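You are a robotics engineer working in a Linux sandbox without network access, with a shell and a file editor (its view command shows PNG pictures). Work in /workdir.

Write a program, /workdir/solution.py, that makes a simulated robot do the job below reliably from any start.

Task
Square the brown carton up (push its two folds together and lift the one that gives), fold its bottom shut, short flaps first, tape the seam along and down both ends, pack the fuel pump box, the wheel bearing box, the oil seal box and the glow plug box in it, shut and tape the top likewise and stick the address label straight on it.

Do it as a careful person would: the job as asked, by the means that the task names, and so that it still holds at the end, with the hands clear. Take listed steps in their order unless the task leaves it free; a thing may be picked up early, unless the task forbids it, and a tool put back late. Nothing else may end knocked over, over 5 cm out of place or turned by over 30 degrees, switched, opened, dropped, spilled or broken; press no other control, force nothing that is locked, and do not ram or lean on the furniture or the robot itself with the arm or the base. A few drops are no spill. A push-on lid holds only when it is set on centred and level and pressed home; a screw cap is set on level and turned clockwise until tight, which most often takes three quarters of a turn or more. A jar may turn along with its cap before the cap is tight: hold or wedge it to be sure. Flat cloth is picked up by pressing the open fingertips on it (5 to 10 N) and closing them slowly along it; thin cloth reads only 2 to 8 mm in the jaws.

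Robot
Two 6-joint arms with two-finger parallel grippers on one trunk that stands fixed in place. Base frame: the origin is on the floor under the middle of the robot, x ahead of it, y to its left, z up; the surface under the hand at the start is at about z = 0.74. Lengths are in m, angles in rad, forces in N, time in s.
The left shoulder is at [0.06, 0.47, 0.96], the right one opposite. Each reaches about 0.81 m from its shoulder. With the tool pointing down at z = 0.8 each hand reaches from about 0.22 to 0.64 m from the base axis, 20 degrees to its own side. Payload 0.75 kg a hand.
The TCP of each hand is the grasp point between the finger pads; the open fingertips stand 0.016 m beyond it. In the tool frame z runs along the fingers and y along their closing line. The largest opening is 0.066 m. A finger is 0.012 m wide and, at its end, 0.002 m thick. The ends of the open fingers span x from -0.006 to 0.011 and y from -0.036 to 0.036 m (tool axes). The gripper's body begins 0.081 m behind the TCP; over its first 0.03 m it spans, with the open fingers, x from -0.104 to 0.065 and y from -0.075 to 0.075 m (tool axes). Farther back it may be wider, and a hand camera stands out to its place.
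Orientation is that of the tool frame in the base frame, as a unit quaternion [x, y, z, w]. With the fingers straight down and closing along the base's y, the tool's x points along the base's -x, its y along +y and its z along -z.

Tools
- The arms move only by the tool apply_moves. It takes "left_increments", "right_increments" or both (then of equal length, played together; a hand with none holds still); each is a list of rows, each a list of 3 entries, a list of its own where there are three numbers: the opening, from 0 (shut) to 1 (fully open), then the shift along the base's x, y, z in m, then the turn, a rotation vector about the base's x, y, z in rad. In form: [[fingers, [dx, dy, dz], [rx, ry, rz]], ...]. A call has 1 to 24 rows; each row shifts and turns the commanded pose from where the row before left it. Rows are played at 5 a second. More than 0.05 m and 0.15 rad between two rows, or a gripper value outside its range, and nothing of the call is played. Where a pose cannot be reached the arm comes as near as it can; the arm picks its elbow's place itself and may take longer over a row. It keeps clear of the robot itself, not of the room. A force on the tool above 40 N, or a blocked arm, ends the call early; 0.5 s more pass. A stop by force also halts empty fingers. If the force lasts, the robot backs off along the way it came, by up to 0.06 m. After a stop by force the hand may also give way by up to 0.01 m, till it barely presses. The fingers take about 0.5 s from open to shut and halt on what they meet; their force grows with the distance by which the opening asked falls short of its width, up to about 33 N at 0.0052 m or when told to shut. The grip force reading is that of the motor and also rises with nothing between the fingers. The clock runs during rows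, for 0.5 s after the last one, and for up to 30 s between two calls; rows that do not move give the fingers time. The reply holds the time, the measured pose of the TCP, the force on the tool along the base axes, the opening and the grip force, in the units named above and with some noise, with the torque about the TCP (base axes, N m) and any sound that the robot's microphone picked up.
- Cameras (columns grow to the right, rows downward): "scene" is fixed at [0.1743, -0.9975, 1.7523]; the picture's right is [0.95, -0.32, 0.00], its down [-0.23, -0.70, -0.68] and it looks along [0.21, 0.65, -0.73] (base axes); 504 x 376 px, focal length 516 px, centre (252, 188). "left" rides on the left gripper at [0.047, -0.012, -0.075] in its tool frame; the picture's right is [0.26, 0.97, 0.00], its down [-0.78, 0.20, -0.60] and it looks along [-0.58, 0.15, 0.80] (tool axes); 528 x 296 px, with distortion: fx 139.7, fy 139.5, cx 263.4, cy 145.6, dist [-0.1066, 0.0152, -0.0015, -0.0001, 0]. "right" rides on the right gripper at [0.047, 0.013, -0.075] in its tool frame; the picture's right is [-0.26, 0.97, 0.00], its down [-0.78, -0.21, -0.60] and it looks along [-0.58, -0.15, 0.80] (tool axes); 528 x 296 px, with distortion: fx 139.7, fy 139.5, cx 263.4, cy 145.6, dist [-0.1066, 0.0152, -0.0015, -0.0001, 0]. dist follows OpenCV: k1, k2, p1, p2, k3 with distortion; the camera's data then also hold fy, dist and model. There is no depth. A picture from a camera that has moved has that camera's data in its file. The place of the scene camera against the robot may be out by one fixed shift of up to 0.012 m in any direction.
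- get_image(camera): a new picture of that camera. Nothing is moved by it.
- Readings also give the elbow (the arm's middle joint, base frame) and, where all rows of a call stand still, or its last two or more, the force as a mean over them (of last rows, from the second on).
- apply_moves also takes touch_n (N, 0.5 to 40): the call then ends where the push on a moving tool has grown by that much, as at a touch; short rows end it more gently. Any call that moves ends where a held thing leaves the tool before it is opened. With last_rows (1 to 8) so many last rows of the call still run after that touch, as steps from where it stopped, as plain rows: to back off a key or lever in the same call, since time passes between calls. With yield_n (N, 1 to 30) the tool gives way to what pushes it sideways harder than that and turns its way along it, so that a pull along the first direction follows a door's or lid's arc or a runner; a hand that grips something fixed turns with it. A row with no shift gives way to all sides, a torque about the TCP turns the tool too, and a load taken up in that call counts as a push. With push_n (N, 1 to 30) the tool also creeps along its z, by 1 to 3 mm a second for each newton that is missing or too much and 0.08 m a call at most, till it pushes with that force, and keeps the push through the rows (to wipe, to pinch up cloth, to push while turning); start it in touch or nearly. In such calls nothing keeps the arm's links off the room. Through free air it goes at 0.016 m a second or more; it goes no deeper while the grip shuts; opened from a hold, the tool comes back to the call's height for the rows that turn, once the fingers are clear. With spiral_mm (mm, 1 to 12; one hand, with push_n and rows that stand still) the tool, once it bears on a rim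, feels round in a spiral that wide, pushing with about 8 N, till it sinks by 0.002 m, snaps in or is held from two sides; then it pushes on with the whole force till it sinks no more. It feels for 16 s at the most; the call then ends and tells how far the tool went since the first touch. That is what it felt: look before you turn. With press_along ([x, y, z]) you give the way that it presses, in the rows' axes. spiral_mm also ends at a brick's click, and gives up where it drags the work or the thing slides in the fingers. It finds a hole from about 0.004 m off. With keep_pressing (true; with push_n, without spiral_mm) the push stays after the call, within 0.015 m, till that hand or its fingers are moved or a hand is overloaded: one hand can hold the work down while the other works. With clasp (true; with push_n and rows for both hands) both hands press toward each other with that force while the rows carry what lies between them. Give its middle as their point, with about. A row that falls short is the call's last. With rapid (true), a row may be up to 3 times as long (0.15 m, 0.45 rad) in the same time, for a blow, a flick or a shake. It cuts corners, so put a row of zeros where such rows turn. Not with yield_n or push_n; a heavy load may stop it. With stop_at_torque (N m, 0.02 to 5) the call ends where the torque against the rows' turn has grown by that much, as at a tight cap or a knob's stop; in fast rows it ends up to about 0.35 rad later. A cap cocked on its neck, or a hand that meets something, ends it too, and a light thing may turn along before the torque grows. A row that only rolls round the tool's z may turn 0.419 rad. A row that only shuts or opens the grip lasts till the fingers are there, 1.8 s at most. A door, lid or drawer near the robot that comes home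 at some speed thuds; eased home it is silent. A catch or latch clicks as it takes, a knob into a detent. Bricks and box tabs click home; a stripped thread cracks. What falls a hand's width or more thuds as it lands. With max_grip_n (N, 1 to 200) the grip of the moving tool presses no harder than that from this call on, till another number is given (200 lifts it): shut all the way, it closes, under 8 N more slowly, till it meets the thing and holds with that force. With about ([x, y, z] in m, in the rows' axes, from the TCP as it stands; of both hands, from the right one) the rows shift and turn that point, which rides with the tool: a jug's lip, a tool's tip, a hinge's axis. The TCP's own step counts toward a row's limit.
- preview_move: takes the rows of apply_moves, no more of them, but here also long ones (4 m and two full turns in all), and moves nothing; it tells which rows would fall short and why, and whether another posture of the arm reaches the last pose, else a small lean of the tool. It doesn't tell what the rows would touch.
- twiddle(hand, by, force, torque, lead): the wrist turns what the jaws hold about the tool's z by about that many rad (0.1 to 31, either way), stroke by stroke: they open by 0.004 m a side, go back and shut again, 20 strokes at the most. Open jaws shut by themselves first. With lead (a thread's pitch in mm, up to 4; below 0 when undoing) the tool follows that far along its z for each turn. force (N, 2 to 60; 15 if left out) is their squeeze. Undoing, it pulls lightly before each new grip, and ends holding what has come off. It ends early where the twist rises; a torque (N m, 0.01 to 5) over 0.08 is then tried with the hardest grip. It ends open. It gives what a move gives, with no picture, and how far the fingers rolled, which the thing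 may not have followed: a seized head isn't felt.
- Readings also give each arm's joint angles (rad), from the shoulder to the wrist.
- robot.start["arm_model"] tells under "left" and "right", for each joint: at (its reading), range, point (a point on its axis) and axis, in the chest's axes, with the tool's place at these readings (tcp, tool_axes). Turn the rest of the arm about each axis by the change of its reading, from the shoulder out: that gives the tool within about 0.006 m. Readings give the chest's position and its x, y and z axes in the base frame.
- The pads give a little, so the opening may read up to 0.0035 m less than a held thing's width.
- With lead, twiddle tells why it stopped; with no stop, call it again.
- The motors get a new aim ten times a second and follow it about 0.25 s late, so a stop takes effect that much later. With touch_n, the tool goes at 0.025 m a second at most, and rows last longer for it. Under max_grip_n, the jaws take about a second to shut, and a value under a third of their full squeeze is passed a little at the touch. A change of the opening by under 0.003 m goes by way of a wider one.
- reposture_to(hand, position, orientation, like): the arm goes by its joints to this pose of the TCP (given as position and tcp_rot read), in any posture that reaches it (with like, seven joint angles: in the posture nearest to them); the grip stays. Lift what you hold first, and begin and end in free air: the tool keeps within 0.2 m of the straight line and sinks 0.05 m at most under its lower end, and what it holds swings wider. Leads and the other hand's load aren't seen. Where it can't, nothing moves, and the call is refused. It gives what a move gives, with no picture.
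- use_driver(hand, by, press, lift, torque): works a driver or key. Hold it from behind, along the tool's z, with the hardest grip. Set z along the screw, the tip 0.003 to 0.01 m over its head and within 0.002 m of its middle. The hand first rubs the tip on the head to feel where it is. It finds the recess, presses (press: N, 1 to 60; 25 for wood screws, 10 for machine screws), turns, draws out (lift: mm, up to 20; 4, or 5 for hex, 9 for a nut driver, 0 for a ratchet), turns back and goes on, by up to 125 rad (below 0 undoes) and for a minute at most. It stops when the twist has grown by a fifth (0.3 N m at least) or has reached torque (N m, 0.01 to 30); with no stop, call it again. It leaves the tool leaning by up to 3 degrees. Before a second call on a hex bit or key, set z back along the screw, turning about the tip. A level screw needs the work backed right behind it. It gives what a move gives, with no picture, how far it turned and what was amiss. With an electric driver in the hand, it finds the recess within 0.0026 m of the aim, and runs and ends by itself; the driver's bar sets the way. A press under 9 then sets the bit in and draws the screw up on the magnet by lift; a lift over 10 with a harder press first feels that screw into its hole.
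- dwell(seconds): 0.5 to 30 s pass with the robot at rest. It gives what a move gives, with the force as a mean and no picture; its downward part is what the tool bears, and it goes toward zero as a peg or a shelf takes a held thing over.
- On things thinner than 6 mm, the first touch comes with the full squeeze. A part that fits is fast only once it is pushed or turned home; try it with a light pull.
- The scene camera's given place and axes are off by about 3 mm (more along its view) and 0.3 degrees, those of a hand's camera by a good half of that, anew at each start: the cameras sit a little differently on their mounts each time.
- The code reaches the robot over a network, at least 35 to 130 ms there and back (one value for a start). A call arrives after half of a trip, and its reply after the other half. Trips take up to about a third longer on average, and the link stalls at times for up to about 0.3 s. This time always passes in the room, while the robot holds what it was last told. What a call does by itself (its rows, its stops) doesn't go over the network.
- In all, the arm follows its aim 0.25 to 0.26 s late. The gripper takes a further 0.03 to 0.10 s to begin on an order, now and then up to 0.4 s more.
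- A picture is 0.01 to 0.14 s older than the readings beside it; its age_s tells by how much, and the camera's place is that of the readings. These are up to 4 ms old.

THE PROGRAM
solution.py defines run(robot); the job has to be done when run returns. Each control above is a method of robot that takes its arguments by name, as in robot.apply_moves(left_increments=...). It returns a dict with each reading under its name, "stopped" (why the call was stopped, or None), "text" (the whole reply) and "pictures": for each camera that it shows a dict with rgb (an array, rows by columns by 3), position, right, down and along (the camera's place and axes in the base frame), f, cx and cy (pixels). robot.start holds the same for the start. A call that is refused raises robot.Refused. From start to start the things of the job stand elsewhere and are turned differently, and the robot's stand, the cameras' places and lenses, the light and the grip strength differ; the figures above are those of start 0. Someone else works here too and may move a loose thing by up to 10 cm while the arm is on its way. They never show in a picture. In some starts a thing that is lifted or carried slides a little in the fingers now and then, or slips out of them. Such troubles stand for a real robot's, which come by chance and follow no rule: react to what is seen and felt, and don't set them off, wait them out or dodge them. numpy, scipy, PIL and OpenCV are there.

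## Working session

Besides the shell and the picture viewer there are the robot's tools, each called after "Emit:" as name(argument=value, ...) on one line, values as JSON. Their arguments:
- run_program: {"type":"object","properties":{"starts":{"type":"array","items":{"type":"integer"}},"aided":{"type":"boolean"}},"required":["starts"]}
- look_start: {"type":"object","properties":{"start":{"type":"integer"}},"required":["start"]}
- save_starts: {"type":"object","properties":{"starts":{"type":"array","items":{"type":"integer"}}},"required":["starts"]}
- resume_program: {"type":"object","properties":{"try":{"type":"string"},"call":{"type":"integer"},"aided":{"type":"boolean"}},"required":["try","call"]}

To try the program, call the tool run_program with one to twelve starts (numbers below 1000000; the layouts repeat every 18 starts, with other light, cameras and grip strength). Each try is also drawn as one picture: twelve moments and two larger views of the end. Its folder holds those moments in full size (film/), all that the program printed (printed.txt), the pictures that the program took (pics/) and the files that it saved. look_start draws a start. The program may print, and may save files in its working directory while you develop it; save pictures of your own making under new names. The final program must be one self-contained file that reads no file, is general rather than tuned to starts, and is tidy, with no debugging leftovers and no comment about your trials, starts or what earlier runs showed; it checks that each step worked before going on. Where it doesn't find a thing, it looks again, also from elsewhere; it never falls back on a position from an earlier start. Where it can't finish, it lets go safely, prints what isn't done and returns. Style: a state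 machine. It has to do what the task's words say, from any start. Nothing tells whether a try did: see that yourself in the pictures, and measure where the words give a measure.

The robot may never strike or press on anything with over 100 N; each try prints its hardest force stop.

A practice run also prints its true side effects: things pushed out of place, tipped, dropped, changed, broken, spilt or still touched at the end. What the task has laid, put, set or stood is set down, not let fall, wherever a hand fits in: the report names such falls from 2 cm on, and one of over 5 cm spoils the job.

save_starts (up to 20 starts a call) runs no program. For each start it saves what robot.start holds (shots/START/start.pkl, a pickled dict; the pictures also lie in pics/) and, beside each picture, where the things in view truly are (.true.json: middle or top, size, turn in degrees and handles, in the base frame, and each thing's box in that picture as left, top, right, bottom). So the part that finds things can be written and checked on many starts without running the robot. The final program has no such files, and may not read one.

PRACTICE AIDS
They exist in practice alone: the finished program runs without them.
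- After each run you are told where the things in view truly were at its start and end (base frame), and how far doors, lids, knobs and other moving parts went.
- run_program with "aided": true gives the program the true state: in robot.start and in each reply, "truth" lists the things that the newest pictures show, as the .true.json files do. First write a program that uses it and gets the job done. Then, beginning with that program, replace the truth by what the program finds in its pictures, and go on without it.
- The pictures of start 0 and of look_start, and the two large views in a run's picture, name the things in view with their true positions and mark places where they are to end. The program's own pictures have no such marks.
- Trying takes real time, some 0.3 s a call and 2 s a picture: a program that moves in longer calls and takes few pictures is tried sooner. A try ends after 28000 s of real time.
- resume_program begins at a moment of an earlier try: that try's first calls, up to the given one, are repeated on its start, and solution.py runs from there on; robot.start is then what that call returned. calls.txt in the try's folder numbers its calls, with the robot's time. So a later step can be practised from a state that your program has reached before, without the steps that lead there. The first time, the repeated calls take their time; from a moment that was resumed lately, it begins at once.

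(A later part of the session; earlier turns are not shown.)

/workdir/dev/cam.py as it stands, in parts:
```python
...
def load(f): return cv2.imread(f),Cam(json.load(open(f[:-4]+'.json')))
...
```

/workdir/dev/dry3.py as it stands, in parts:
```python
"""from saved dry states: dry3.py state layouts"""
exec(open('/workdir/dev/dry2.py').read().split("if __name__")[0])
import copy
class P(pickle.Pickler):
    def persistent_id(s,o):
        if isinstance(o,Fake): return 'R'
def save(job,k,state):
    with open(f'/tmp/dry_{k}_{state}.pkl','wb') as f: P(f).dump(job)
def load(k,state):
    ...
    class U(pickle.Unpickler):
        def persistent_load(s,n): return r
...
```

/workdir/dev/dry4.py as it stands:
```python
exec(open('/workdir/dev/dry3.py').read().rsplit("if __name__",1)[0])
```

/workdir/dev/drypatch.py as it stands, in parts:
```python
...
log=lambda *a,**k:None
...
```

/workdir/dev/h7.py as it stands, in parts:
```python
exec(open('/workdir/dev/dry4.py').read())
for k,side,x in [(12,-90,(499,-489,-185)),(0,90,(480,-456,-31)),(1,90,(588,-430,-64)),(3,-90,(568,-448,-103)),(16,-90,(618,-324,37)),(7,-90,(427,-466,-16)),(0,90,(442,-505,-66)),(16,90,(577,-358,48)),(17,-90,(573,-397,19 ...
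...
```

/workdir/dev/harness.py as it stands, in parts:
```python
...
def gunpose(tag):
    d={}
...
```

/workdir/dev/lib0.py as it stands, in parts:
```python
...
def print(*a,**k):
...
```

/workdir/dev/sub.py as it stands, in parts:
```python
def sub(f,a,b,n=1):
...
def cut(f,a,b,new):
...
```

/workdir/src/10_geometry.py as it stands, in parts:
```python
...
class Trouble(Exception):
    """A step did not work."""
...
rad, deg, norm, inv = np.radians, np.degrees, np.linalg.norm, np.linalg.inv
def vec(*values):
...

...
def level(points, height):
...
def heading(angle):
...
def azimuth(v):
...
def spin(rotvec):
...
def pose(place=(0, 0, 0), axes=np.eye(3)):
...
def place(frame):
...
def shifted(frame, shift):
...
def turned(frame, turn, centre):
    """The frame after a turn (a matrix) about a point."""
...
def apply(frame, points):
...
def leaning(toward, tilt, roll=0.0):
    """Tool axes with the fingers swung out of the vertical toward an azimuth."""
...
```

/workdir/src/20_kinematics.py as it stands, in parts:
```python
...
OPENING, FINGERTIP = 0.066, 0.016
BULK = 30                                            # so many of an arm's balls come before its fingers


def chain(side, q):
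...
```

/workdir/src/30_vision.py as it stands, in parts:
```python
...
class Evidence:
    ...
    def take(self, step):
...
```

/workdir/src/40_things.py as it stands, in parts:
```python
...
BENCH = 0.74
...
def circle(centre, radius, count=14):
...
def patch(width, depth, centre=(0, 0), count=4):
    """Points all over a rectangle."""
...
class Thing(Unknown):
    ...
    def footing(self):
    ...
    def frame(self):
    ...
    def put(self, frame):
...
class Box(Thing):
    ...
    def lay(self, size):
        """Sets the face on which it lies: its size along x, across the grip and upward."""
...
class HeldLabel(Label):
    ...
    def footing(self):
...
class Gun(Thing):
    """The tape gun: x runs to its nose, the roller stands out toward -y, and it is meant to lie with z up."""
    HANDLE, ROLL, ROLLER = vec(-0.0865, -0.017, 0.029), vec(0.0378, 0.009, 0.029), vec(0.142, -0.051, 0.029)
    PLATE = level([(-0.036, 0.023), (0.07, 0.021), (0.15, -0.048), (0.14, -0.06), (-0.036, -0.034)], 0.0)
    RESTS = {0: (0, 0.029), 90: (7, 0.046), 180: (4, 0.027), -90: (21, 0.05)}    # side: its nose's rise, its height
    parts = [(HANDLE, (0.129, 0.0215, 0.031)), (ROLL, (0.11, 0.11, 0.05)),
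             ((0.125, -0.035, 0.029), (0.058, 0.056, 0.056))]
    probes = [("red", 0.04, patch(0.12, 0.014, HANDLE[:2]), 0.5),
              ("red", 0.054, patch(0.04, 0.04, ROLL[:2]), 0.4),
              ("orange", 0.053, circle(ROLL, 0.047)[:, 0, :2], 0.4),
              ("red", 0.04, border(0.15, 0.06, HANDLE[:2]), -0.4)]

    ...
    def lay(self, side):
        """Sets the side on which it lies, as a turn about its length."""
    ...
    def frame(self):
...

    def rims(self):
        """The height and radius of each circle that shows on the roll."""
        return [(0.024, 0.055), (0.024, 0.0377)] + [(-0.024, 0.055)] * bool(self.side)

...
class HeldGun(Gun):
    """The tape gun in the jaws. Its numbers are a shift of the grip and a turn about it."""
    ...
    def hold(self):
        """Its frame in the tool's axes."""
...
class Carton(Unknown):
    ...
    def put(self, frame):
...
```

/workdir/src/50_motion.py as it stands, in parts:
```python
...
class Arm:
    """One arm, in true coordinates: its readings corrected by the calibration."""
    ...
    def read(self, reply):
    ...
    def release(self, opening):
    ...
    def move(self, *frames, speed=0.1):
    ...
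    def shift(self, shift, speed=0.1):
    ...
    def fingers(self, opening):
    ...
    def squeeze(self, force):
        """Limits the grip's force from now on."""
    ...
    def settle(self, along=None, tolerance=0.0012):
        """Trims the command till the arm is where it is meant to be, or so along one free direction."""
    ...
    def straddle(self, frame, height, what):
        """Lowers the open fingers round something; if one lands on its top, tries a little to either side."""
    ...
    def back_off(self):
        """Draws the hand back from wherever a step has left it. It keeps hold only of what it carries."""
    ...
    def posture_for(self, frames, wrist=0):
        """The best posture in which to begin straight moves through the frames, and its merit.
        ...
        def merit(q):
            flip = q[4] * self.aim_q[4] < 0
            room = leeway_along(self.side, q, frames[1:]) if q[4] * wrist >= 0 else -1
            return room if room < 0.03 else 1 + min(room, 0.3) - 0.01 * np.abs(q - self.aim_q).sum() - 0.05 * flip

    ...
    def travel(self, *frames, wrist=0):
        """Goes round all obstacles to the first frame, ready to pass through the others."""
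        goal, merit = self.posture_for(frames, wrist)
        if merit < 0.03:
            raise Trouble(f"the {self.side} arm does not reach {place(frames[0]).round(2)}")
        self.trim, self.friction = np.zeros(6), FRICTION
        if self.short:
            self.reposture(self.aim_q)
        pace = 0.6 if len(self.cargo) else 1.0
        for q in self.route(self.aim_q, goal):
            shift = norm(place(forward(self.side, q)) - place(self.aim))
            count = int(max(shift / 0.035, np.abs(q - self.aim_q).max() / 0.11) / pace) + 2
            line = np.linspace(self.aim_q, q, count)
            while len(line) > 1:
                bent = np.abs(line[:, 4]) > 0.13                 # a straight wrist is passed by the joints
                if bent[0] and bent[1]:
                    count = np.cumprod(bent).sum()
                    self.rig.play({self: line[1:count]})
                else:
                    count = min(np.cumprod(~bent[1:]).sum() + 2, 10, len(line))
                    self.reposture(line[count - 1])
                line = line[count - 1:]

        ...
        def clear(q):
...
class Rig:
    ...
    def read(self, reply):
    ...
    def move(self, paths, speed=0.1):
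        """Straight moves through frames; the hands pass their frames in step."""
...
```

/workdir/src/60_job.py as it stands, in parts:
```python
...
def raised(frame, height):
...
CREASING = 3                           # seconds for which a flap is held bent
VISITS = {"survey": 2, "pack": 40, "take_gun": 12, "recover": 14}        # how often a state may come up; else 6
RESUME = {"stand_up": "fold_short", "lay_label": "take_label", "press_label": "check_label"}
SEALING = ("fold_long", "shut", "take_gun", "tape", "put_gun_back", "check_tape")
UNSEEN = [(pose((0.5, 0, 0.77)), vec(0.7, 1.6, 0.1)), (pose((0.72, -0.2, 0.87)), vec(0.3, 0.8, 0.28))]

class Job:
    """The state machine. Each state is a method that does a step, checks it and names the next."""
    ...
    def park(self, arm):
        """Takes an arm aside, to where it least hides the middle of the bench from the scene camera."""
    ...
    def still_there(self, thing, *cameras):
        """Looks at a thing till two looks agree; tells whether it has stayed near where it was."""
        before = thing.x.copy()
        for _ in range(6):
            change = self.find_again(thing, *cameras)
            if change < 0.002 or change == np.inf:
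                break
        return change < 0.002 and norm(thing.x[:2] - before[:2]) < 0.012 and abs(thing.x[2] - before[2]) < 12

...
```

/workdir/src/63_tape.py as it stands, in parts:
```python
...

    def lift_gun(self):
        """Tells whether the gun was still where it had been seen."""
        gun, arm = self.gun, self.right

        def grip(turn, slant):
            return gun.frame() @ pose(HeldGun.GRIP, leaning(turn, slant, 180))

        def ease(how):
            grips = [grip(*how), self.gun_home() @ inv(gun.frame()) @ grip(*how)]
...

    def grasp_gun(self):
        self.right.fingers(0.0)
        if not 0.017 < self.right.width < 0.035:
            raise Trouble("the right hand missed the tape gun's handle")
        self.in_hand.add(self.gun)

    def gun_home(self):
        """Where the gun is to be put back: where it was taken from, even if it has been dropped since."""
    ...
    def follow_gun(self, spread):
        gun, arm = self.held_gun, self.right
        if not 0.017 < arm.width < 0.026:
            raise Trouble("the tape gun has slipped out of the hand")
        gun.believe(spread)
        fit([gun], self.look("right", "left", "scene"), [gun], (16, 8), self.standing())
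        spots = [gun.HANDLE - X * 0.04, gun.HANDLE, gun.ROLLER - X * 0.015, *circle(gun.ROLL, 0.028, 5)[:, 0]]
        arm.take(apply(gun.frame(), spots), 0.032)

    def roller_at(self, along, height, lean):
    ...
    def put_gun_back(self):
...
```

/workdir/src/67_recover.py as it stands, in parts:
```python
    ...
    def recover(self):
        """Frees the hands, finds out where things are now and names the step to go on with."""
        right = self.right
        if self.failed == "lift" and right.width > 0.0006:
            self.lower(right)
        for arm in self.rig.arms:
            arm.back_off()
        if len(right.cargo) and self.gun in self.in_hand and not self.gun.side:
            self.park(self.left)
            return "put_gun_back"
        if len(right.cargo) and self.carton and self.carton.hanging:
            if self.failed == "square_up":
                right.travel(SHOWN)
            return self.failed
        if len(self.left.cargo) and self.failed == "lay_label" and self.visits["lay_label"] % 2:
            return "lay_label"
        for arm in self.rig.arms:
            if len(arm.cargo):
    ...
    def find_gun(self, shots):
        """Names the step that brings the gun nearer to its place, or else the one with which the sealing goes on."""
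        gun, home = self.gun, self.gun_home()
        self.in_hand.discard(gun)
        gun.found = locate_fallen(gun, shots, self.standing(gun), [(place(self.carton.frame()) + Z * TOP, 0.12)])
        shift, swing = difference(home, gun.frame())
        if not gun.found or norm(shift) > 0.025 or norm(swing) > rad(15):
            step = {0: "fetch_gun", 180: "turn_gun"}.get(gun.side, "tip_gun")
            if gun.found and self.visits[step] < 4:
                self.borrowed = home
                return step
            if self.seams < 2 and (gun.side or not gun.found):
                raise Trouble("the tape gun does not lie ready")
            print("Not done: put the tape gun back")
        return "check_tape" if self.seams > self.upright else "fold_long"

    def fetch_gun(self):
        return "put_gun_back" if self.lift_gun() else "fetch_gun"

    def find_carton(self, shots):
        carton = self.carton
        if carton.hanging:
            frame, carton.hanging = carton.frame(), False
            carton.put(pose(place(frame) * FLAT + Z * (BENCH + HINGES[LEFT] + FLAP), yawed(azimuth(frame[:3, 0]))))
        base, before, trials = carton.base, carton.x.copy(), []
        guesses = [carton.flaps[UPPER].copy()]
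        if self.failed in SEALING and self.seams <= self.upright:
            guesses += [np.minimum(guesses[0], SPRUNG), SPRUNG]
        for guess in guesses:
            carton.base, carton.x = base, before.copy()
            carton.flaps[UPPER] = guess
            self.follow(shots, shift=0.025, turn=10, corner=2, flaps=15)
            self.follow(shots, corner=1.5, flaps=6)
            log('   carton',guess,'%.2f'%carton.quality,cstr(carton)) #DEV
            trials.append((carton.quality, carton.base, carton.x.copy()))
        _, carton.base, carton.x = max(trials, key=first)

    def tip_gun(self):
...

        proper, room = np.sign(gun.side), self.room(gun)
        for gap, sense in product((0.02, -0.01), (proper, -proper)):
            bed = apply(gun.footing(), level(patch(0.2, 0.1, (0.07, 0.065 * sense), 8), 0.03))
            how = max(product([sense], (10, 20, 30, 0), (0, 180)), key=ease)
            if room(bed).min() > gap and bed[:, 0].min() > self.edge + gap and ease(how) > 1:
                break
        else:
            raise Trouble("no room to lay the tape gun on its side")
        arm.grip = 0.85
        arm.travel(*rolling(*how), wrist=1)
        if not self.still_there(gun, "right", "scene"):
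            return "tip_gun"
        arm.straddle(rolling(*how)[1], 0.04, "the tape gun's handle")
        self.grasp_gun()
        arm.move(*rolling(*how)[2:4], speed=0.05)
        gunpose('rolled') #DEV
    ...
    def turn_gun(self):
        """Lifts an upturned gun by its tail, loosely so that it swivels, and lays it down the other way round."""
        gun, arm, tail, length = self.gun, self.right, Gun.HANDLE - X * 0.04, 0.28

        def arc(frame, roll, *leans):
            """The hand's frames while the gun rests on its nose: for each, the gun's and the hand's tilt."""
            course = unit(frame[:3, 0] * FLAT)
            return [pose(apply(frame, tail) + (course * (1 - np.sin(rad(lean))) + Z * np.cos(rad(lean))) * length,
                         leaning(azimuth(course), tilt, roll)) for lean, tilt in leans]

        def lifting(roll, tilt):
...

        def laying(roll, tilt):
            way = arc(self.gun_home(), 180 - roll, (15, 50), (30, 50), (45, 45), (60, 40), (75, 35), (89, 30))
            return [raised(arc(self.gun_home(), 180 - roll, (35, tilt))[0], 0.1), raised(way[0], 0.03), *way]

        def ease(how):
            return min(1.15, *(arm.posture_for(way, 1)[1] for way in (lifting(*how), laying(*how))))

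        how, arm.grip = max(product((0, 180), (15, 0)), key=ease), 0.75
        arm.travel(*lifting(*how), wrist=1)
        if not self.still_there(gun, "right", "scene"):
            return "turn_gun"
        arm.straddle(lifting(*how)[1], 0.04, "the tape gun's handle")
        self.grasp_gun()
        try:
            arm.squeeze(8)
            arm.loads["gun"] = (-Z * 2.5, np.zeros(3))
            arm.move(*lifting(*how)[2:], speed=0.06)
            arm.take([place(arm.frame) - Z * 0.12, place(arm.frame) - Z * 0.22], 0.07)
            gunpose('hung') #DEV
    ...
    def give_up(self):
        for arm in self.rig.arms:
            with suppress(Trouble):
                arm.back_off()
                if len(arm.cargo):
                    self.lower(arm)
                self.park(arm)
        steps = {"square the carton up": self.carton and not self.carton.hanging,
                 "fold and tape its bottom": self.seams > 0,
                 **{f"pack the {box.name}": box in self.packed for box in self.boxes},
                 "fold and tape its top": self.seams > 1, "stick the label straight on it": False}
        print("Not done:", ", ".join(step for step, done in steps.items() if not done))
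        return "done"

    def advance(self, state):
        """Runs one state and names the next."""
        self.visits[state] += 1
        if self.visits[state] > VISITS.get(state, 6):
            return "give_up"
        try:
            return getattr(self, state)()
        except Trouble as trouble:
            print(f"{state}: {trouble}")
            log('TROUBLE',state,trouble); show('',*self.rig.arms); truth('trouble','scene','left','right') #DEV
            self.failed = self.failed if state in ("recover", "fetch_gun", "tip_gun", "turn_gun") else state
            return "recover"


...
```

View /workdir/runs/105_start103/film.png

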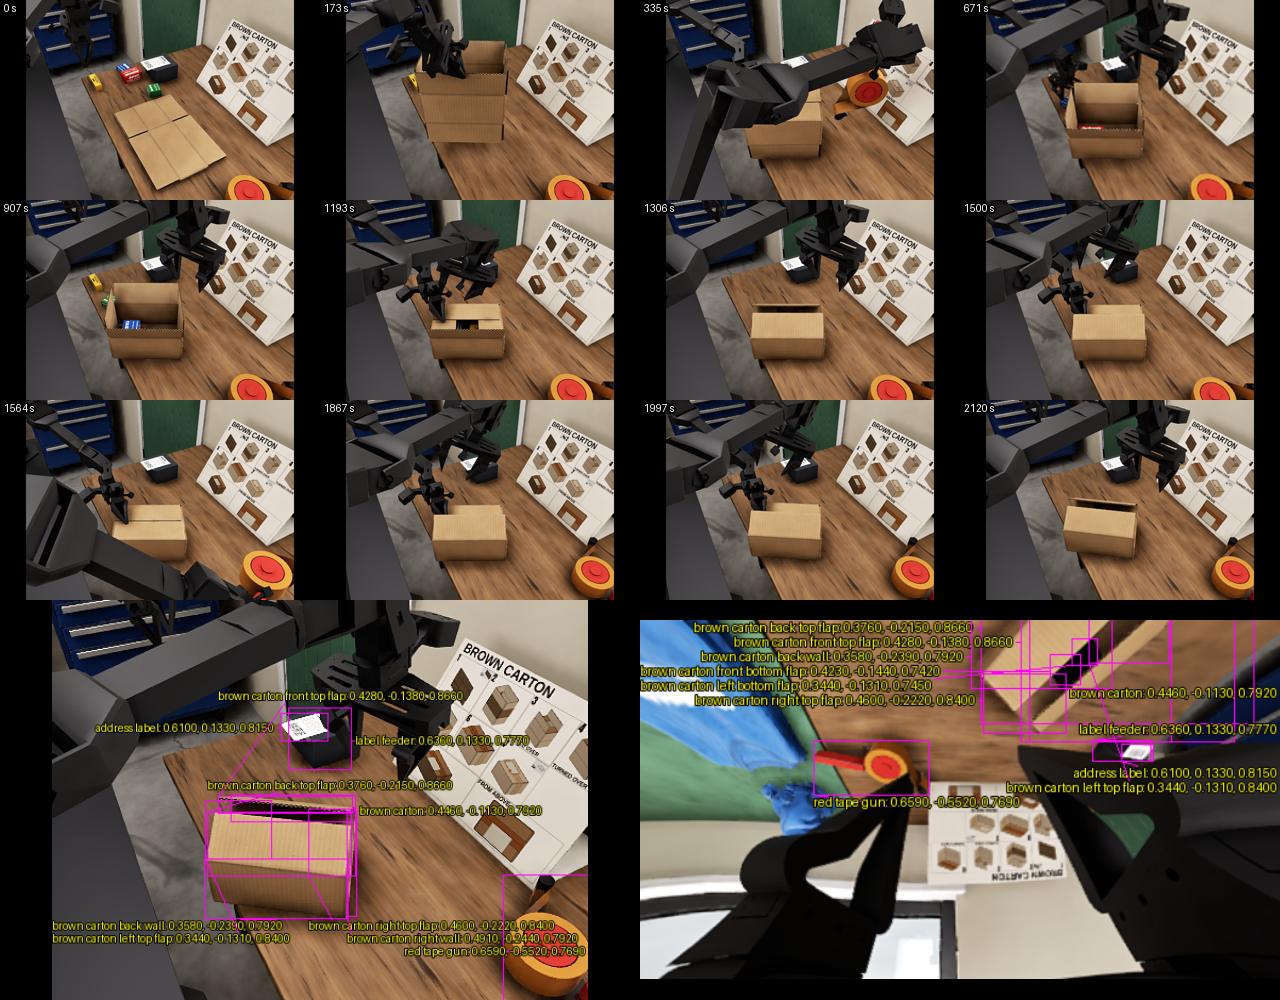

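```bash
cd /workdir && cat dev/dry2.py | head -70 && cat dev/sub.py && sed -n 1,115p src/10_geometry.py && sed -n 1,60p src/40_things.py
```

```text
"""kinematic dry run: python dry2.py layouts... ; perfect tracking, no vision"""
import glob,json,pickle,sys,time,os,traceback
exec(''.join(open(f).read() for f in sorted(glob.glob('/workdir/src/[0-9]*.py'))))
_o=open('/workdir/dev/offl.py').read().split('\n'); exec('\n'.join(_o[2:]))
WORLD=pickle.load(open('/workdir/dev/world.pkl','rb')) if os.path.exists('/workdir/dev/world.pkl') else {}
class St: pass
def note(rig,arms):
    for a in arms:
        a.read_q=a.aim_q.copy(); a.width=max(a.grip*OPENING,getattr(a,'fakew',0.0024))
        St.lee[a.side]=min(St.lee[a.side],leeway(a.aim_q))
    b=[a.balls(a.aim_q) for a in rig.arms]
    e=[x[:42] for x in b] if St.state in('square_up','turn_over','stand_up') else b
    St.gap=min(St.gap,(norm(e[0][:,None,:3]-e[1][:,:3],axis=2)-e[0][:,None,3]-e[1][:,3]).min())
    if St.state in('square_up','stand_up'): b=e
    d=distance_to([STAND]); St.stand=min(St.stand,min((d(x[:,:3])-x[:,3]).min() for x in b))
    j=St.job; ts=[t for t in j.standing() if t is not j.carton and t is not j.flat and t not in j.packed and t is not getattr(j,'target',None)]
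    for t in ts:
        d=distance_to(t.blocks()); g=min((d(x[:,:3])-x[:,3]).min() for x in b)
        if g<St.th[0]: St.th=(g,t.name[:4])
def play(s,joints):
    for qs in zip(*joints.values()):
        for a,q in zip(joints,qs): a.aim_q=np.array(q)
        note(s,joints); St.rows+=1
Rig.play=play; Rig.send=lambda s,c:None
def rep(s,q): s.aim_q=q; s.read_q=q.copy(); St.rep+=1
Arm.reposture=rep; Arm.settle=lambda *a,**k:None
def feel(s,d,limit,*a,**k): s.shift(d*limit*0.45); return True
Arm.feel=feel
Job.follow=lambda *a,**k:None; Job.find_again=lambda *a,**k:0.0; Job.look=lambda *a:[]
if os.path.exists('/workdir/dev/drypatch.py'): exec(open('/workdir/dev/drypatch.py').read())
def dry(k,verbose):
    st=pickle.load(open(f'/workdir/shots/{k}/start.pkl','rb')); job=St.job=Job(Fake(st)); th=truth_of(k); job.rig.robot.dwell=lambda **k:st
    job.eye=np.array(st['pictures']['scene']['position']); job.left_end=0.2; job.edge=bench_edge([job.rig.shot('scene',st['pictures']['scene'])])
    for t in job.things:
        x=true_x(t,th); x=WORLD.get(k,{}).get(t.name) if x is None else x
        t.found=True; t.x=np.array(x if x is not None else (0.5,-0.55,8) if t is job.gun else (0.79,-0.2,-90),float)
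    for a in job.rig.arms: a.aim_q=a.read_q=a.posture_for([pose((0.36,-0.27*SIDES[a.side],1.03),leaning(0,10))])[0]
    state='lay_out'; out=f'{k} edge {job.edge:.3f}: '; n=0
    while hasattr(job,state) and n<60:
        St.lee={'left':9,'right':9}; St.gap=St.stand=9; St.th=(9,''); St.rep=St.rows=0; St.state=state; n+=1
        try: nx=getattr(job,state)()
        except Trouble as e: print(getattr(St,"hops","")); St.hops=""; out+=f'\n   !! {state}: {e} line {[f.lineno for f in traceback.extract_tb(e.__traceback__)][1]}'; break
        if verbose or min(St.lee.values())<0.08 or St.gap<0.012 or St.stand<0.0 or St.th[0]<0.008:
            out+=f"\n   {state}: lee {min(St.lee['left'],1):.2f} {min(St.lee['right'],1):.2f} arms {min(St.gap,1)*1000:.0f} stand {min(St.stand,1)*1000:.0f} {St.th[1]} {min(St.th[0],1)*1000:.0f} rep {St.rep} rows {St.rows}"
        if nx=='fold_short' and state=='stand_up': out+=f' at {mm(place(job.carton.frame())[:2])} flat {mm(job.flat.x[:2])}'
        state=nx
    print(out,flush=True)
if __name__=='__main__':
    v='-v' in sys.argv
    for k in [int(a) for a in sys.argv[1:] if a!='-v'] or range(18): dry(k,v)
def sub(f,a,b,n=1):
    f='/workdir/src/'+[x for x in __import__('os').listdir('/workdir/src') if x.startswith(f)][0] if not f.startswith('/') else f
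    s=open(f).read(); assert a in s,(f,a); open(f,'w').write(s.replace(a,b) if n==0 else s.replace(a,b,n))
def cut(f,a,b,new):
    f='/workdir/src/'+[x for x in __import__('os').listdir('/workdir/src') if x.startswith(f)][0] if not f.startswith('/') else f
    s=open(f).read(); i=s.index(a); j=s.index(b,i+1) if b else len(s); open(f,'w').write(s[:i]+new+s[j:])
"""Sets up, packs, tapes and labels a carton with two arms.

The program is a state machine (class Job, at the end). It rests on three layers: a model
of the arms, a fit of simple shapes to the edges in the pictures, and moves that make up
for the arms' sag and friction. Lengths are in m, forces in N, and named angles in degrees.
"""
import re #DEV
from collections import Counter
from contextlib import suppress
from functools import cached_property, lru_cache
from itertools import product

import cv2
import numpy as np
from scipy.spatial.transform import Rotation


class Trouble(Exception):
    """A step did not work."""


# ---------------------------------------------------------------- geometry

X, Y, Z = np.eye(3)
FLAT = np.array([1.0, 1.0, 0.0])
rad, deg, norm, inv = np.radians, np.degrees, np.linalg.norm, np.linalg.inv


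def vec(*values):
    return np.array(values, float)


def first(items):
    return items[0]


def level(points, height):
    return np.column_stack([points, np.full(len(points), height)])


def unit(v):
    return np.asarray(v, float) / norm(v)


def wrap(angle, period=360.0):
    return (angle + period / 2) % period - period / 2


def heading(angle):
    return vec(np.cos(rad(angle)), np.sin(rad(angle)), 0)


def azimuth(v):
    return deg(np.arctan2(v[1], v[0]))


def spin(rotvec):
    return cv2.Rodrigues(np.asarray(rotvec, float))[0]


def rotvec(matrix):
    return Rotation.from_matrix(matrix).as_rotvec()


def yawed(angle):
    return spin(Z * rad(angle))


def pose(place=(0, 0, 0), axes=np.eye(3)):
    matrix = np.eye(4)
    matrix[:3, :3], matrix[:3, 3] = axes, place
    return matrix


def place(frame):
    return frame[:3, 3].copy()


def axes(frame):
    return frame[:3, :3].copy()


def shifted(frame, shift):
    return pose(place(frame) + shift, axes(frame))


def turned(frame, turn, centre):
    """The frame after a turn (a matrix) about a point."""
    return pose(centre + turn @ (place(frame) - centre), turn @ axes(frame))


def apply(frame, points):
    return np.asarray(points, float) @ frame[:3, :3].T + frame[:3, 3]


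def difference(start, end):
    """Shift and rotation vector that lead from one frame to another."""
    return place(end) - place(start), rotvec(axes(end) @ axes(start).T)


def between(start, end, step, turn):
    """Evenly spaced frames that lead to the end, the start left out."""
    shift, swing = difference(start, end)
    count = int(np.ceil(max(norm(shift) / step, norm(swing) / turn, 1e-9)))
    return [pose(place(start) + shift * k / count, spin(swing * k / count) @ axes(start))
            for k in range(1, count + 1)]


def pointing(fingers, closing):
    """Tool axes from the direction of the fingers and, roughly, their closing line."""
    z = unit(fingers)
    y = unit(closing - z * (closing @ z))
    return np.column_stack([np.cross(y, z), y, z])


# ---------------------------------------------------------------- the things of the job

BENCH = 0.74
WOOD = vec(1.39, 1, 0.67)                            # the bench's red and blue against its green
BOXES = {"fuel pump box": ("red", (0.085, 0.052, 0.04)),
         "wheel bearing box": ("blue", (0.056, 0.056, 0.024)),
         "oil seal box": ("green", (0.052, 0.052, 0.032)),
         "glow plug box": ("yellow", (0.095, 0.028, 0.028))}
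BITE = 0.015                                         # how far the fingertips reach down a box's sides


def block_faces(frame, size):
    sides = (axes(frame) * size).T
    corner = place(frame) - sides.sum(0) / 2
    return np.array([(corner + sides[i] * k, sides[i - 1], sides[i - 2]) for i in range(3) for k in (0, 1)])


def block_edges(frame, size):
    sides = (axes(frame) * size).T
    corner = place(frame) - sides.sum(0) / 2
    return np.array([corner + sides[i - 1] * j + sides[i - 2] * k + np.outer((0, 1), sides[i])
                     for i in range(3) for j in (0, 1) for k in (0, 1)])


def distance_to(blocks):
    """A function that gives for points how far they are from the nearest block."""
    views, halves = np.array([inv(b[0]) for b in blocks]), np.array([b[1] / 2 for b in blocks])

    def distance(points):
        over = np.abs(np.einsum("bij,nj->nbi", views[:, :3, :3], points) + views[:, :3, 3]) - halves
        return (norm(np.maximum(over, 0), axis=2) + np.minimum(over.max(2), 0)).min(1)

    return distance


def outline(corners):
    return np.stack([corners, np.roll(corners, -1, 0)], 1)


def circle(centre, radius, count=14):
    return outline(np.array([centre + heading(360 * k / count) * radius for k in range(count)]))


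def patch(width, depth, centre=(0, 0), count=4):
    """Points all over a rectangle."""
    share = (np.arange(count) + 0.5) / count - 0.5
    return np.array([(a * width, b * depth) for a in share for b in share]) + centre


def border(width, depth, centre=(0, 0), count=5):
    """Points along the sides of a rectangle."""
    share = np.linspace(-0.5, 0.5, count)
    return np.array([(a * width, b * depth) for a in share for b in share if 0.5 in (abs(a), abs(b))]) + centre


class Thing(Unknown):
    """Something that stands on a level surface: its numbers are x, y and its turn.

    parts: middle and size of the blocks that cover it.
    probes: colour, height, points and weight of the spots by which it is recognised."""
```

```bash
cd /workdir && cat dev/drypatch.py && python3 - <<'E'
exec(open('/workdir/dev/sub.py').read())
sub('20','''BULK = 30                                            # so many of an arm's balls come before its fingers
''','''BULK = 30                                            # so many of an arm's balls come before its fingers
LEEWAY = 0.03                                        # the least that a posture needs
''')
sub('50','return room if room < 0.03 else','return room if room < LEEWAY else')
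sub('50','        if merit < 0.03:\n','        if merit < LEEWAY:\n')
sub('40','''    PLATE = level(''','''    TAIL = HANDLE - X * 0.04
    PLATE = level(''')
sub('40','''    def rims(self):
        """The height and radius''','''    def spine(self):
        """The middles of balls of 0.032 m radius that cover it."""
        spots = [self.TAIL, self.HANDLE, self.ROLLER - X * 0.015, *circle(self.ROLL, 0.028, 5)[:, 0]]
        return apply(self.frame(), spots)

    def rims(self):
        """The height and radius''')
cut('63','    def lift_gun(self):','    def grasp_gun','''    def gun_grip(self):
        """The merit of the grip that best suits both where the gun lies and its place, and that grip."""
        def ease(grip):
            frames = self.gun.frame() @ grip, self.gun_home() @ grip
            return min(1.18, *(self.right.posture_for([raised(frame, 0.12), frame], 1)[1] for frame in frames))

        grips = (pose(HeldGun.GRIP, leaning(*how, 180)) for how in product((0, 5, -5, 10, -10), (42, 36, 30, 24)))
        return max(((ease(grip), grip) for grip in grips), key=first)

    def lift_gun(self):
        """Tells whether the gun was still where it had been seen."""
        gun, arm, (_, grip) = self.gun, self.right, self.gun_grip()
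        arm.grip = 0.75
        arm.travel(raised(gun.frame() @ grip, 0.1), gun.frame() @ grip, wrist=1)
        if not self.still_there(gun, "right", "scene"):
            return False
        arm.move(raised(gun.frame() @ grip, 0.04))
        arm.settle()
        if not self.still_there(gun, "right", "scene"):
            return False
        self.borrowed = self.gun_home()
        self.gun_place = self.borrowed @ grip
        arm.move(gun.frame() @ grip, speed=0.05)
        arm.settle()
        self.grasp_gun()
        self.held_gun = HeldGun(arm, deg(np.arccos(-grip[2, 2])))
        arm.loads["gun"] = (-Z * 4.1, apply(self.held_gun.hold(), (0.02, 0, 0.029)))
        arm.shift(Z * 0.12, speed=0.06)
        self.follow_gun(vec(0.004, 0.001, 0.004, 3, 12, 3))
        return True

''')
sub('63','''        spots = [gun.HANDLE - X * 0.04, gun.HANDLE, gun.ROLLER - X * 0.015, *circle(gun.ROLL, 0.028, 5)[:, 0]]
        arm.take(apply(gun.frame(), spots), 0.032)
''','''        arm.take(gun.spine(), 0.032)
''')
sub('60','''VISITS = {"survey": 2, "pack": 40, "take_gun": 12, "recover": 14}        # how often a state may come up; else 6''',
'''VISITS = {"survey": 2, "pack": 40, "take_gun": 16, "recover": 24}        # how often a state may come up; else 10''')
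sub('60','''UNSEEN = ''','''RESCUES = ("recover", "fetch_gun", "slide_gun", "tip_gun", "turn_gun")
UNSEEN = ''')
sub('67','VISITS.get(state, 6)','VISITS.get(state, 10)')
sub('67','if state in ("recover", "fetch_gun", "tip_gun", "turn_gun") else','if state in RESCUES else')
cut('67','            if gun.found and self.visits[step] < 4:','        return "check_tape" if','''            if gun.found and self.visits[step] < 8:
                self.borrowed = home
                return step
            if self.seams == 2:
                print("Not done: put the tape gun back")
            elif gun.side or not gun.found:
                raise Trouble("the tape gun does not lie ready")
''')
sub('67','''    def fetch_gun(self):
        return''','''    def fetch_gun(self):
        if self.gun_grip()[0] < LEEWAY:
            return "slide_gun"
        return''')
sub('67','''            raise Trouble("no room to lay the tape gun on its side")''','''            return "slide_gun"''')
sub('67','''        gun, arm, tail, length = self.gun, self.right, Gun.HANDLE - X * 0.04, 0.28''','''        gun, arm, tail, length = self.gun, self.right, Gun.TAIL, 0.28''')
sub('67','''        how, arm.grip = max(product((0, 180), (15, 0)), key=ease), 0.75
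''','''        how, arm.grip = max(product((0, 180), (15, 0)), key=ease), 0.75
        if ease(how) < LEEWAY:
            return "slide_gun"
''')
sub('67','''    def find_carton(self, shots):''','''    def slide_gun(self):
        """Draws a gun that lies too awkwardly for the other steps toward its place, by its tail."""
        gun, arm, room = self.gun, self.right, self.room(self.gun)
        tail, spine = apply(gun.rest, Gun.TAIL), apply(inv(gun.footing()), gun.spine())

        def trail(way):
            """The gun's footings while its tail is drawn this way and its roll swings in behind."""
            footings = [gun.footing()]
            for last in (footings[-1] for _ in range(6)):
                swing = spin(np.cross(way / 6, last[:3, 0]) / 0.17)
                footings.append(shifted(turned(last, swing, apply(last, tail)), way / 6))
            return footings

        def astray(way):
            return norm(apply(trail(way)[-1], spine[:3]) - apply(self.gun_home(), spine[:3]))

        def free(footings):
            points = [apply(footing, spine) for footing in footings]
            gaps = [min(room(step).min(), step[:, 0].min() - self.edge + 0.03) for step in points]
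            return min(gaps) > min(gaps[0] - 0.002, 0.04)

        rating = arm.ease(None, 0.05)
        grips = [pose(tail + Z * 0.006, spin(X * rad(lean)) @ leaning(0, tilt, roll))
                 for lean, tilt, roll in product((0, 15, -15, 30, -30), (20, 0, 40, -20), (180, 0))]
        grips = [grip for grip in grips if rating(gun.footing() @ grip) > 0.3]
        ways = [heading(gun.x[2] + turn) * length for turn, length in product(range(75, 286, 15), (0.06, 0.12, 0.2))]
        for way, grip in product([way for way in sorted(ways, key=astray) if free(trail(way))], grips):
            if arm.posture_for([footing @ grip for footing in trail(way)], 1)[1] > 1:
                break
        else:
            raise Trouble("no way to draw the tape gun nearer")
        log('   slide',mm(way),'lean %.0f tilt %.0f'%(deg(np.arcsin(grip[1,2])),deg(np.arcsin(grip[0,2]))),'to',mm(place(trail(way)[-1])),'%.0f'%azimuth(trail(way)[-1][:3,0])) #DEV
        arm.grip = 0.75
        arm.travel(raised(gun.footing() @ grip, 0.07), *(footing @ grip for footing in trail(way)), wrist=1)
        if not self.still_there(gun, "right", "scene"):
            return "slide_gun"
        arm.straddle(gun.footing() @ grip, 0.04, "the tape gun's handle")
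        try:
            arm.squeeze(8)
            arm.fingers(0.0)
            gunpose('gripped') #DEV
            arm.move(*(footing @ grip for footing in trail(way)[1:]), speed=0.05)
            gunpose('drawn') #DEV
        finally:
            arm.squeeze(200)
        arm.release(0.75)
        gun.put(trail(way)[-1])
        return "recover"

    def find_carton(self, shots):''')
sub('67','''                 "fold and tape its top": self.seams > 1, "stick the label straight on it": False}''',
'''                 "fold and tape its top": self.seams > 1, "stick the label straight on it": False,
                 "put the tape gun back": norm(place(self.gun_home()) - place(self.gun.frame())) < 0.025}''')
E
grep -n "def put" -A8 src/40_things.py | head -30; grep -n "def footing" -A6 src/40_things.py; grep -n "def locate_fallen" -A32 src/*.py
```

```text
labellog=gunlog=truth=show=lambda *a,**k:None
fit=lambda *a,**k:None
_f=Arm.fingers
def _fingers(s,o):
    s.fakew={'take_gun':0.0216}.get(St.state,0.0024) if s.side=='right' else 0.0024; _f(s,o)
Arm.fingers=_fingers
if os.environ.get('Q'):
    _t=Arm.travel
    def _travel(s,*f,**k):
        g=s.posture_for(f,k.get('wrist',0))
        if St.state in os.environ['Q'].split(','): print('  travel',St.state,s.side,fm(s.aim_q,2),'->',g[0] is not None and fm(g[0],2),f'{g[1]:.2f}',mm(place(f[0])))
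        return _t(s,*f,**k)
    Arm.travel=_travel
log=lambda *a,**k:None
def _torque(s):
    f,p=s.loads.get('press',(np.zeros(3),np.zeros(3))); return np.cross(axes(s.aim)@p,f)*1.3
Arm.torque=property(_torque,lambda s,v:None)
_ct=Job.check_tape
def _check(s):
    try: _ct(s)
    except Trouble: raise
    return 'take_label' if s.upright else 'turn_over'
Job.check_tape=_check
terr=lambda *a:''
def locate(*a,**k): a[0].quality=1; return True
_pk=Job.pick
def _pick(s,arm,box,grip):
    s.target=box; St.hops=getattr(St,'hops','')+f' {box.name.split()[1][:4]}:{arm.side[0]}{deg(np.arccos(-grip[2,2])):.0f}'; return _pk(s,arm,box,grip)
Job.pick=_pick; Job.check_hold=lambda *a:None
_st=Job.standing
_fs=Job.fold_short
def _fold(s):
    if s.upright: print('   hops',St.hops,'cpu %.0f'%(time.process_time()-St.t0)); St.hops=''
    else: St.t0=time.process_time()
    return _fs(s)
Job.fold_short=_fold
class _Ev:
    def quality(s): return 1
fit=lambda *a,**k:_Ev(); Thing.likeness=lambda *a:1; sketch=lambda *a:0
Job.check_label=lambda s:'done'
_sd=Rig.play
def _pl(s,j):
    if St.state=='spread':
        for a in j: a.fakew=0.0024
    _sd(s,j)
Rig.play=_pl
Arm.check_down=lambda *a:None
_dr=Job.drag
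def _drag(s,arm,t,grip,goal):
    if t is not s.flat: s.target=t; St.hops=getattr(St,'hops','')+f' DRAG {t.name.split()[1][:4]}:{arm.side[0]}{deg(np.arccos(-grip[2,2])):.0f}'
    return _dr(s,arm,t,grip,goal)
Job.drag=_drag
def _spread(s,f=Job.spread):
    r=f(s); s.carton.flaps[UPPER,LEFT]=-18; s.carton.flaps[UPPER,RIGHT]=-23; return r
Job.spread=_spread
73:    def put(self, frame):
74-        self.x = vec(*place(frame)[:2], azimuth(frame[:3, 0]))
75-
76-    def blocks(self):
77-        return [(self.frame() @ pose(centre), vec(*size)) for centre, size in self.parts]
78-
79-    def edges(self):
80-        return np.concatenate([block_edges(*block) for block in self.blocks()])
81-
--
297:    def put(self, frame):
298-        self.base, self.x[:6] = frame @ self.anchor(), 0
299-
300-    @property
301-    def flaps(self):
302-        return self.x[7:].reshape(2, 4)
303-
304-    def walls(self):
305-        """For each wall its middle, its direction, its outward normal and its length."""
67:    def footing(self):
68-        return pose((*self.x[:2], self.floor), yawed(self.x[2]))
69-
70-    def frame(self):
71-        return self.footing()
72-
73-    def put(self, frame):
--
175:    def footing(self):
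176-        return (self.arm.frame @ self.slip() @ pose(Z * FINGERTIP, spin(X * rad(90 + self.x[3])))
177-                @ pose(Y * (Feeder.LABEL[1] / 2 - self.PINCH)))
178-
179-
180-class Leaflet(Thing):
181-    """A sheet that leans back toward +y."""
src/40_things.py:422:def locate_fallen(thing, shots, others, tops):
src/40_things.py-423-    """Finds a thing on whichever side it has come to lie, on the bench or on a top (its middle and its radius)."""
src/40_things.py-424-    trials = []
src/40_things.py-425-    for way, (middle, radius) in product(thing.ways_to_lie(), [(vec(0.5, -0.15, BENCH), 0.62), *tops]):
src/40_things.py-426-        thing.lay(way)
src/40_things.py-427-        thing.floor = middle[2]
src/40_things.py-428-        locate(thing, shots, others, middle, radius)
src/40_things.py-429-        trials.append((thing.quality * (norm(thing.x[:2] - middle[:2]) < radius), way, thing.floor, thing.x.copy()))
src/40_things.py-430-    thing.quality, way, thing.floor, thing.x = max(trials, key=first)
src/40_things.py-431-    thing.lay(way)
src/40_things.py-432-    return thing.quality > 0.33
src/40_things.py-433-
src/40_things.py-434-
src/40_things.py-435-def calibrate(rig, things, shots):
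src/40_things.py-436-    """Finds the things, and with them the errors of the joints' readings and of the cameras' mounts."""
src/40_things.py-437-    for camera, gains in rig.gains.items():
src/40_things.py-438-        gains[:] = white_balance([shot for shot in shots if (shot.side or "scene") == camera])
src/40_things.py-439-    log('   gains',*[fm(g,2) for g in rig.gains.values()]) #DEV
src/40_things.py-440-    carton, scene = things[0], [shot for shot in shots if not shot.side]
src/40_things.py-441-    hands = [shot for shot in shots if shot.side]
src/40_things.py-442-    carton.found = locate(carton, scene) or locate(carton, hands)
src/40_things.py-443-    if not carton.found:
src/40_things.py-444-        raise Trouble("the flat carton is not in sight")
src/40_things.py-445-    carton.believe(vec(0.012, 0.012, 1))
src/40_things.py-446-    for arm in rig.arms:
src/40_things.py-447-        fit([carton], [shot for shot in hands if shot.side == arm.side], [carton, arm.offsets], (26, 12))
src/40_things.py-448-    plays, offsets = [shot.play for shot in hands], [arm.offsets for arm in rig.arms]
src/40_things.py-449-    fit([carton], hands, [carton, *offsets], (14,))
src/40_things.py-450-    fit([carton], scene, [rig.mounts["scene"]], (14,))
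src/40_things.py-451-    for thing in things[1:]:
src/40_things.py-452-        thing.found = locate(thing, shots, [other for other in things if other.found and other is not thing])
src/40_things.py-453-    known = [thing for thing in things if thing.found]
src/40_things.py-454-    for thing in known:
```

```bash
cd /workdir && python3 - <<'E'
exec(open('/workdir/dev/sub.py').read())
sub('67','''            for last in (footings[-1] for _ in range(6)):
                swing = spin(np.cross(way / 6, last[:3, 0]) / 0.17)
                footings.append(shifted(turned(last, swing, apply(last, tail)), way / 6))
''','''            for _ in range(6):
                swing = spin(np.cross(way / 6, footings[-1][:3, 0]) / 0.17)
                footings.append(shifted(turned(footings[-1], swing, apply(footings[-1], tail)), way / 6))
''')
sub('67','''            return min(gaps) > min(gaps[0] - 0.002, 0.04)''','''            return gun.floor == BENCH and min(gaps) > min(gaps[0] - 0.002, 0.04)''')
E
cat > dev/h8.py <<'E'
"""fuzz: the gun lands on any side, also far out; run the rescue states with perfect sight"""
exec(open('/workdir/dev/dry4.py').read())
gunpose=lambda *a:None; Job.grasp_gun=lambda s:s.in_hand.add(s.gun); Job.follow_gun=lambda *a:None; Arm.squeeze=lambda *a:None
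notes=[]; log=lambda *a:notes.append(' '.join(map(str,a))) if 'slide' in a[0] else None
rng=np.random.default_rng(int(sys.argv[1])); res=Counter()
for n in range(int(sys.argv[2])):
    k=rng.choice([0,1,3,7,9,12,16,17]); j=load(k,'pack'); g=j.gun; j.borrowed=g.footing(); x0=g.x.copy(); room=j.room(g); j.park(j.left)
    side=int(rng.choice([0,0,90,-90,180])); g.lay(side); notes.clear()
    while True:
        t=rng.random(); g.x=np.r_[x0[:2]*(1-t)+t*vec(0.64,-0.42)+rng.normal(size=2)*0.05,x0[2]+rng.normal()*70]
        if n==0: g.lay(0); side=0; g.x=vec(0.659,-0.552,75)
        pts=apply(g.footing(),level(patch(0.3,0.06,count=8),0.03))
        if pts[:,0].min()>j.edge-0.02 and room(pts).min()>0.003: break
    tag=f'{k} {side} {mm(g.x[:2])}{g.x[2]:.0f}'; r='many'; slides=0; t0=time.process_time()
    try:
        for _ in range(5):
            step={0:'fetch_gun',180:'turn_gun'}.get(side,'tip_gun'); nx=getattr(j,step)()
            if nx=='put_gun_back': j.put_gun_back()
            if nx!='slide_gun': r='ok'; break
            j.slide_gun(); slides+=1; j.right.back_off(); j.park(j.right)
    except Trouble as e: r='FAIL '+str(e)[:40]
    res[step,slides,r[:4]]+=1
    if r!='ok' or slides: print(tag,r,notes,'%.0fs'%(time.process_time()-t0),flush=True)
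for k in sorted(res): print(k,res[k])
E
nproc; ls /tmp/dry_*pack.pkl | head -20; (for s in 1 2 3; do OMP_NUM_THREADS=1 timeout 500 python3 dev/h8.py $s 50 > /tmp/h8_$s.txt 2>&1 & done; wait); cat /tmp/h8_?.txt | cut -c1-230
```

```text
2
/tmp/dry_0_pack.pkl
/tmp/dry_10_pack.pkl
/tmp/dry_11_pack.pkl
/tmp/dry_12_pack.pkl
/tmp/dry_13_pack.pkl
/tmp/dry_14_pack.pkl
/tmp/dry_15_pack.pkl
/tmp/dry_16_pack.pkl
/tmp/dry_17_pack.pkl
/tmp/dry_1_pack.pkl
/tmp/dry_2_pack.pkl
/tmp/dry_3_pack.pkl
/tmp/dry_4_pack.pkl
/tmp/dry_5_pack.pkl
/tmp/dry_6_pack.pkl
/tmp/dry_7_pack.pkl
/tmp/dry_8_pack.pkl
/tmp/dry_9_pack.pkl
7 0 (659,-552)75 ok ['   slide (-173,100,0) lean -14 tilt 20 to (589,-535,740) 13'] 1s
17 180 (645,-514)-68 ok ['   slide (-186,-74,0) lean 0 tilt 20 to (550,-505,740) -11'] 1s
7 180 (661,-397)-52 FAIL no way to draw the tape gun nearer ['   slide (-55,-23,0) lean 0 tilt 20 to (637,-394,740) -34', '   slide (4,60,0) lean 0 tilt -20 to (614,-357,740) -50'] 1s
1 90 (582,-553)136 FAIL no way to draw the tape gun nearer [] 0s
0 0 (560,-630)138 ok ['   slide (-168,-109,0) lean 0 tilt -20 to (513,-684,740) 75'] 2s
('fetch_gun', 0, 'ok') 19
('fetch_gun', 1, 'ok') 2
('tip_gun', 0, 'FAIL') 1
('tip_gun', 0, 'ok') 18
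('turn_gun', 0, 'ok') 8
('turn_gun', 1, 'ok') 1
('turn_gun', 2, 'FAIL') 1
16 0 (659,-552)75 ok ['   slide (-173,100,0) lean -14 tilt 20 to (589,-535,740) 13'] 2s
1 90 (645,-472)101 FAIL no way to draw the tape gun nearer [] 0s
3 90 (643,-443)121 FAIL no way to draw the tape gun nearer [] 0s
3 180 (588,-465)-80 ok ['   slide (-182,-84,0) lean 0 tilt 0 to (516,-476,740) -18'] 1s
16 180 (640,-435)119 FAIL no way to draw the tape gun nearer [] 0s
1 180 (606,-612)43 ok ['   slide (-137,146,0) lean 0 tilt 0 to (484,-588,740) -14'] 2s
('fetch_gun', 0, 'ok') 23
('fetch_gun', 1, 'ok') 1
('tip_gun', 0, 'FAIL') 2
('tip_gun', 0, 'ok') 11
('turn_gun', 0, 'FAIL') 1
('turn_gun', 0, 'ok') 10
('turn_gun', 1, 'ok') 2
16 0 (659,-552)75 ok ['   slide (-173,100,0) lean -14 tilt 20 to (589,-535,740) 13'] 2s
3 -90 (614,-530)40 ok ['   slide (-77,92,0) lean 0 tilt 20 to (565,-513,740) 2'] 1s
17 0 (607,-468)-118 ok ['   slide (-117,27,0) lean 0 tilt -20 to (577,-442,740) -79'] 1s
9 0 (635,-462)168 FAIL no way to draw the tape gun nearer [] 0s
0 0 (676,-454)76 ok ['   slide (-138,-145,0) lean -14 tilt 20 to (584,-612,740) 55'] 1s
('fetch_gun', 0, 'FAIL') 1
('fetch_gun', 0, 'ok') 18
('fetch_gun', 1, 'ok') 3
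('tip_gun', 0, 'ok') 20
('tip_gun', 1, 'ok') 1
('turn_gun', 0, 'ok') 7
```

```bash
cd /workdir && cat > /tmp/q1.py <<'E'
exec(open('/workdir/dev/dry4.py').read())
for k,side,x in [(7,180,(614,-357,-50)),(1,90,(582,-553,136)),(1,90,(645,-472,101)),(3,90,(643,-443,121)),(16,180,(640,-435,119)),(9,0,(635,-462,168))]:
    j=load(k,'pack'); g=j.gun; j.borrowed=g.footing(); j.park(j.left); g.lay(side); g.x=vec(x[0]/1e3,x[1]/1e3,x[2]); arm=j.right
    rating=arm.ease(None,0.05); tail=apply(g.rest,Gun.TAIL)
    r=[(round(rating(g.footing()@pose(tail+Z*h, spin(X*rad(lean))@leaning(0,tilt,roll))),2),lean,tilt,roll,h) for h,lean,tilt,roll in product((0.006,0.012),(0,15,-15,30,-30,40,-40),(20,0,40,-20,-35,-45),(180,0))]
    print(k,side,x,'tail',mm(apply(g.footing(),tail)),sorted(r)[-5:], 'room',j.room(g)(g.spine()).round(3))
E
python3 /tmp/q1.py
```

```text
7 180 (614, -357, -50) tail (546,-249,758) [(0.0, 40, 40, 0, 0.012), (np.float64(0.02), 15, -35, 180, 0.012), (np.float64(0.08), 0, -35, 180, 0.012), (np.float64(0.15), 0, -20, 0, 0.006), (np.float64(0.15), 0, -20, 0, 0.012)] room [0.046 0.083 0.041 0.079 0.11  0.117 0.09  0.064]
1 90 (582, -553, 136) tail (671,-639,754) [(0.0, 40, 40, 0, 0.006), (0.0, 40, 40, 0, 0.012), (0.0, 40, 40, 180, 0.006), (0.0, 40, 40, 180, 0.012), (np.float64(0.02), 0, -20, 180, 0.006)] room [0.215 0.196 0.139 0.192 0.19  0.182 0.18  0.186]
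1 90 (645, -472, 101) tail (669,-593,754) [(0.0, 40, 40, 0, 0.012), (0.0, 40, 40, 180, 0.006), (0.0, 40, 40, 180, 0.012), (np.float64(0.32), -15, 0, 0, 0.012), (np.float64(0.32), -15, 0, 180, 0.012)] room [0.171 0.136 0.09  0.079 0.084 0.08  0.073 0.073]
3 90 (643, -443, 121) tail (707,-549,754) [(0.0, 40, 20, 180, 0.012), (0.0, 40, 40, 0, 0.006), (0.0, 40, 40, 0, 0.012), (0.0, 40, 40, 180, 0.006), (0.0, 40, 40, 180, 0.012)] room [0.139 0.105 0.088 0.086 0.084 0.068 0.062 0.075]
16 180 (640, -435, 119) tail (686,-554,758) [(np.float64(0.22), -30, -20, 180, 0.012), (np.float64(0.24), -15, 0, 0, 0.012), (np.float64(0.24), -15, 0, 180, 0.012), (np.float64(0.84), -15, -20, 0, 0.012), (np.float64(0.84), -15, -20, 180, 0.012)] room [0.196 0.173 0.07  0.136 0.104 0.106 0.138 0.154]
9 0 (635, -462, 168) tail (762,-472,769) [(np.float64(0.02), -30, -35, 180, 0.006), (np.float64(0.05), -15, -35, 180, 0.006), (np.float64(0.05), -15, -35, 180, 0.012), (np.float64(0.07), -40, -35, 180, 0.012), (np.float64(0.19), -30, -35, 180, 0.012)] room [0.082 0.067 0.087 0.063 0.081 0.071 0.04  0.03 ]
```

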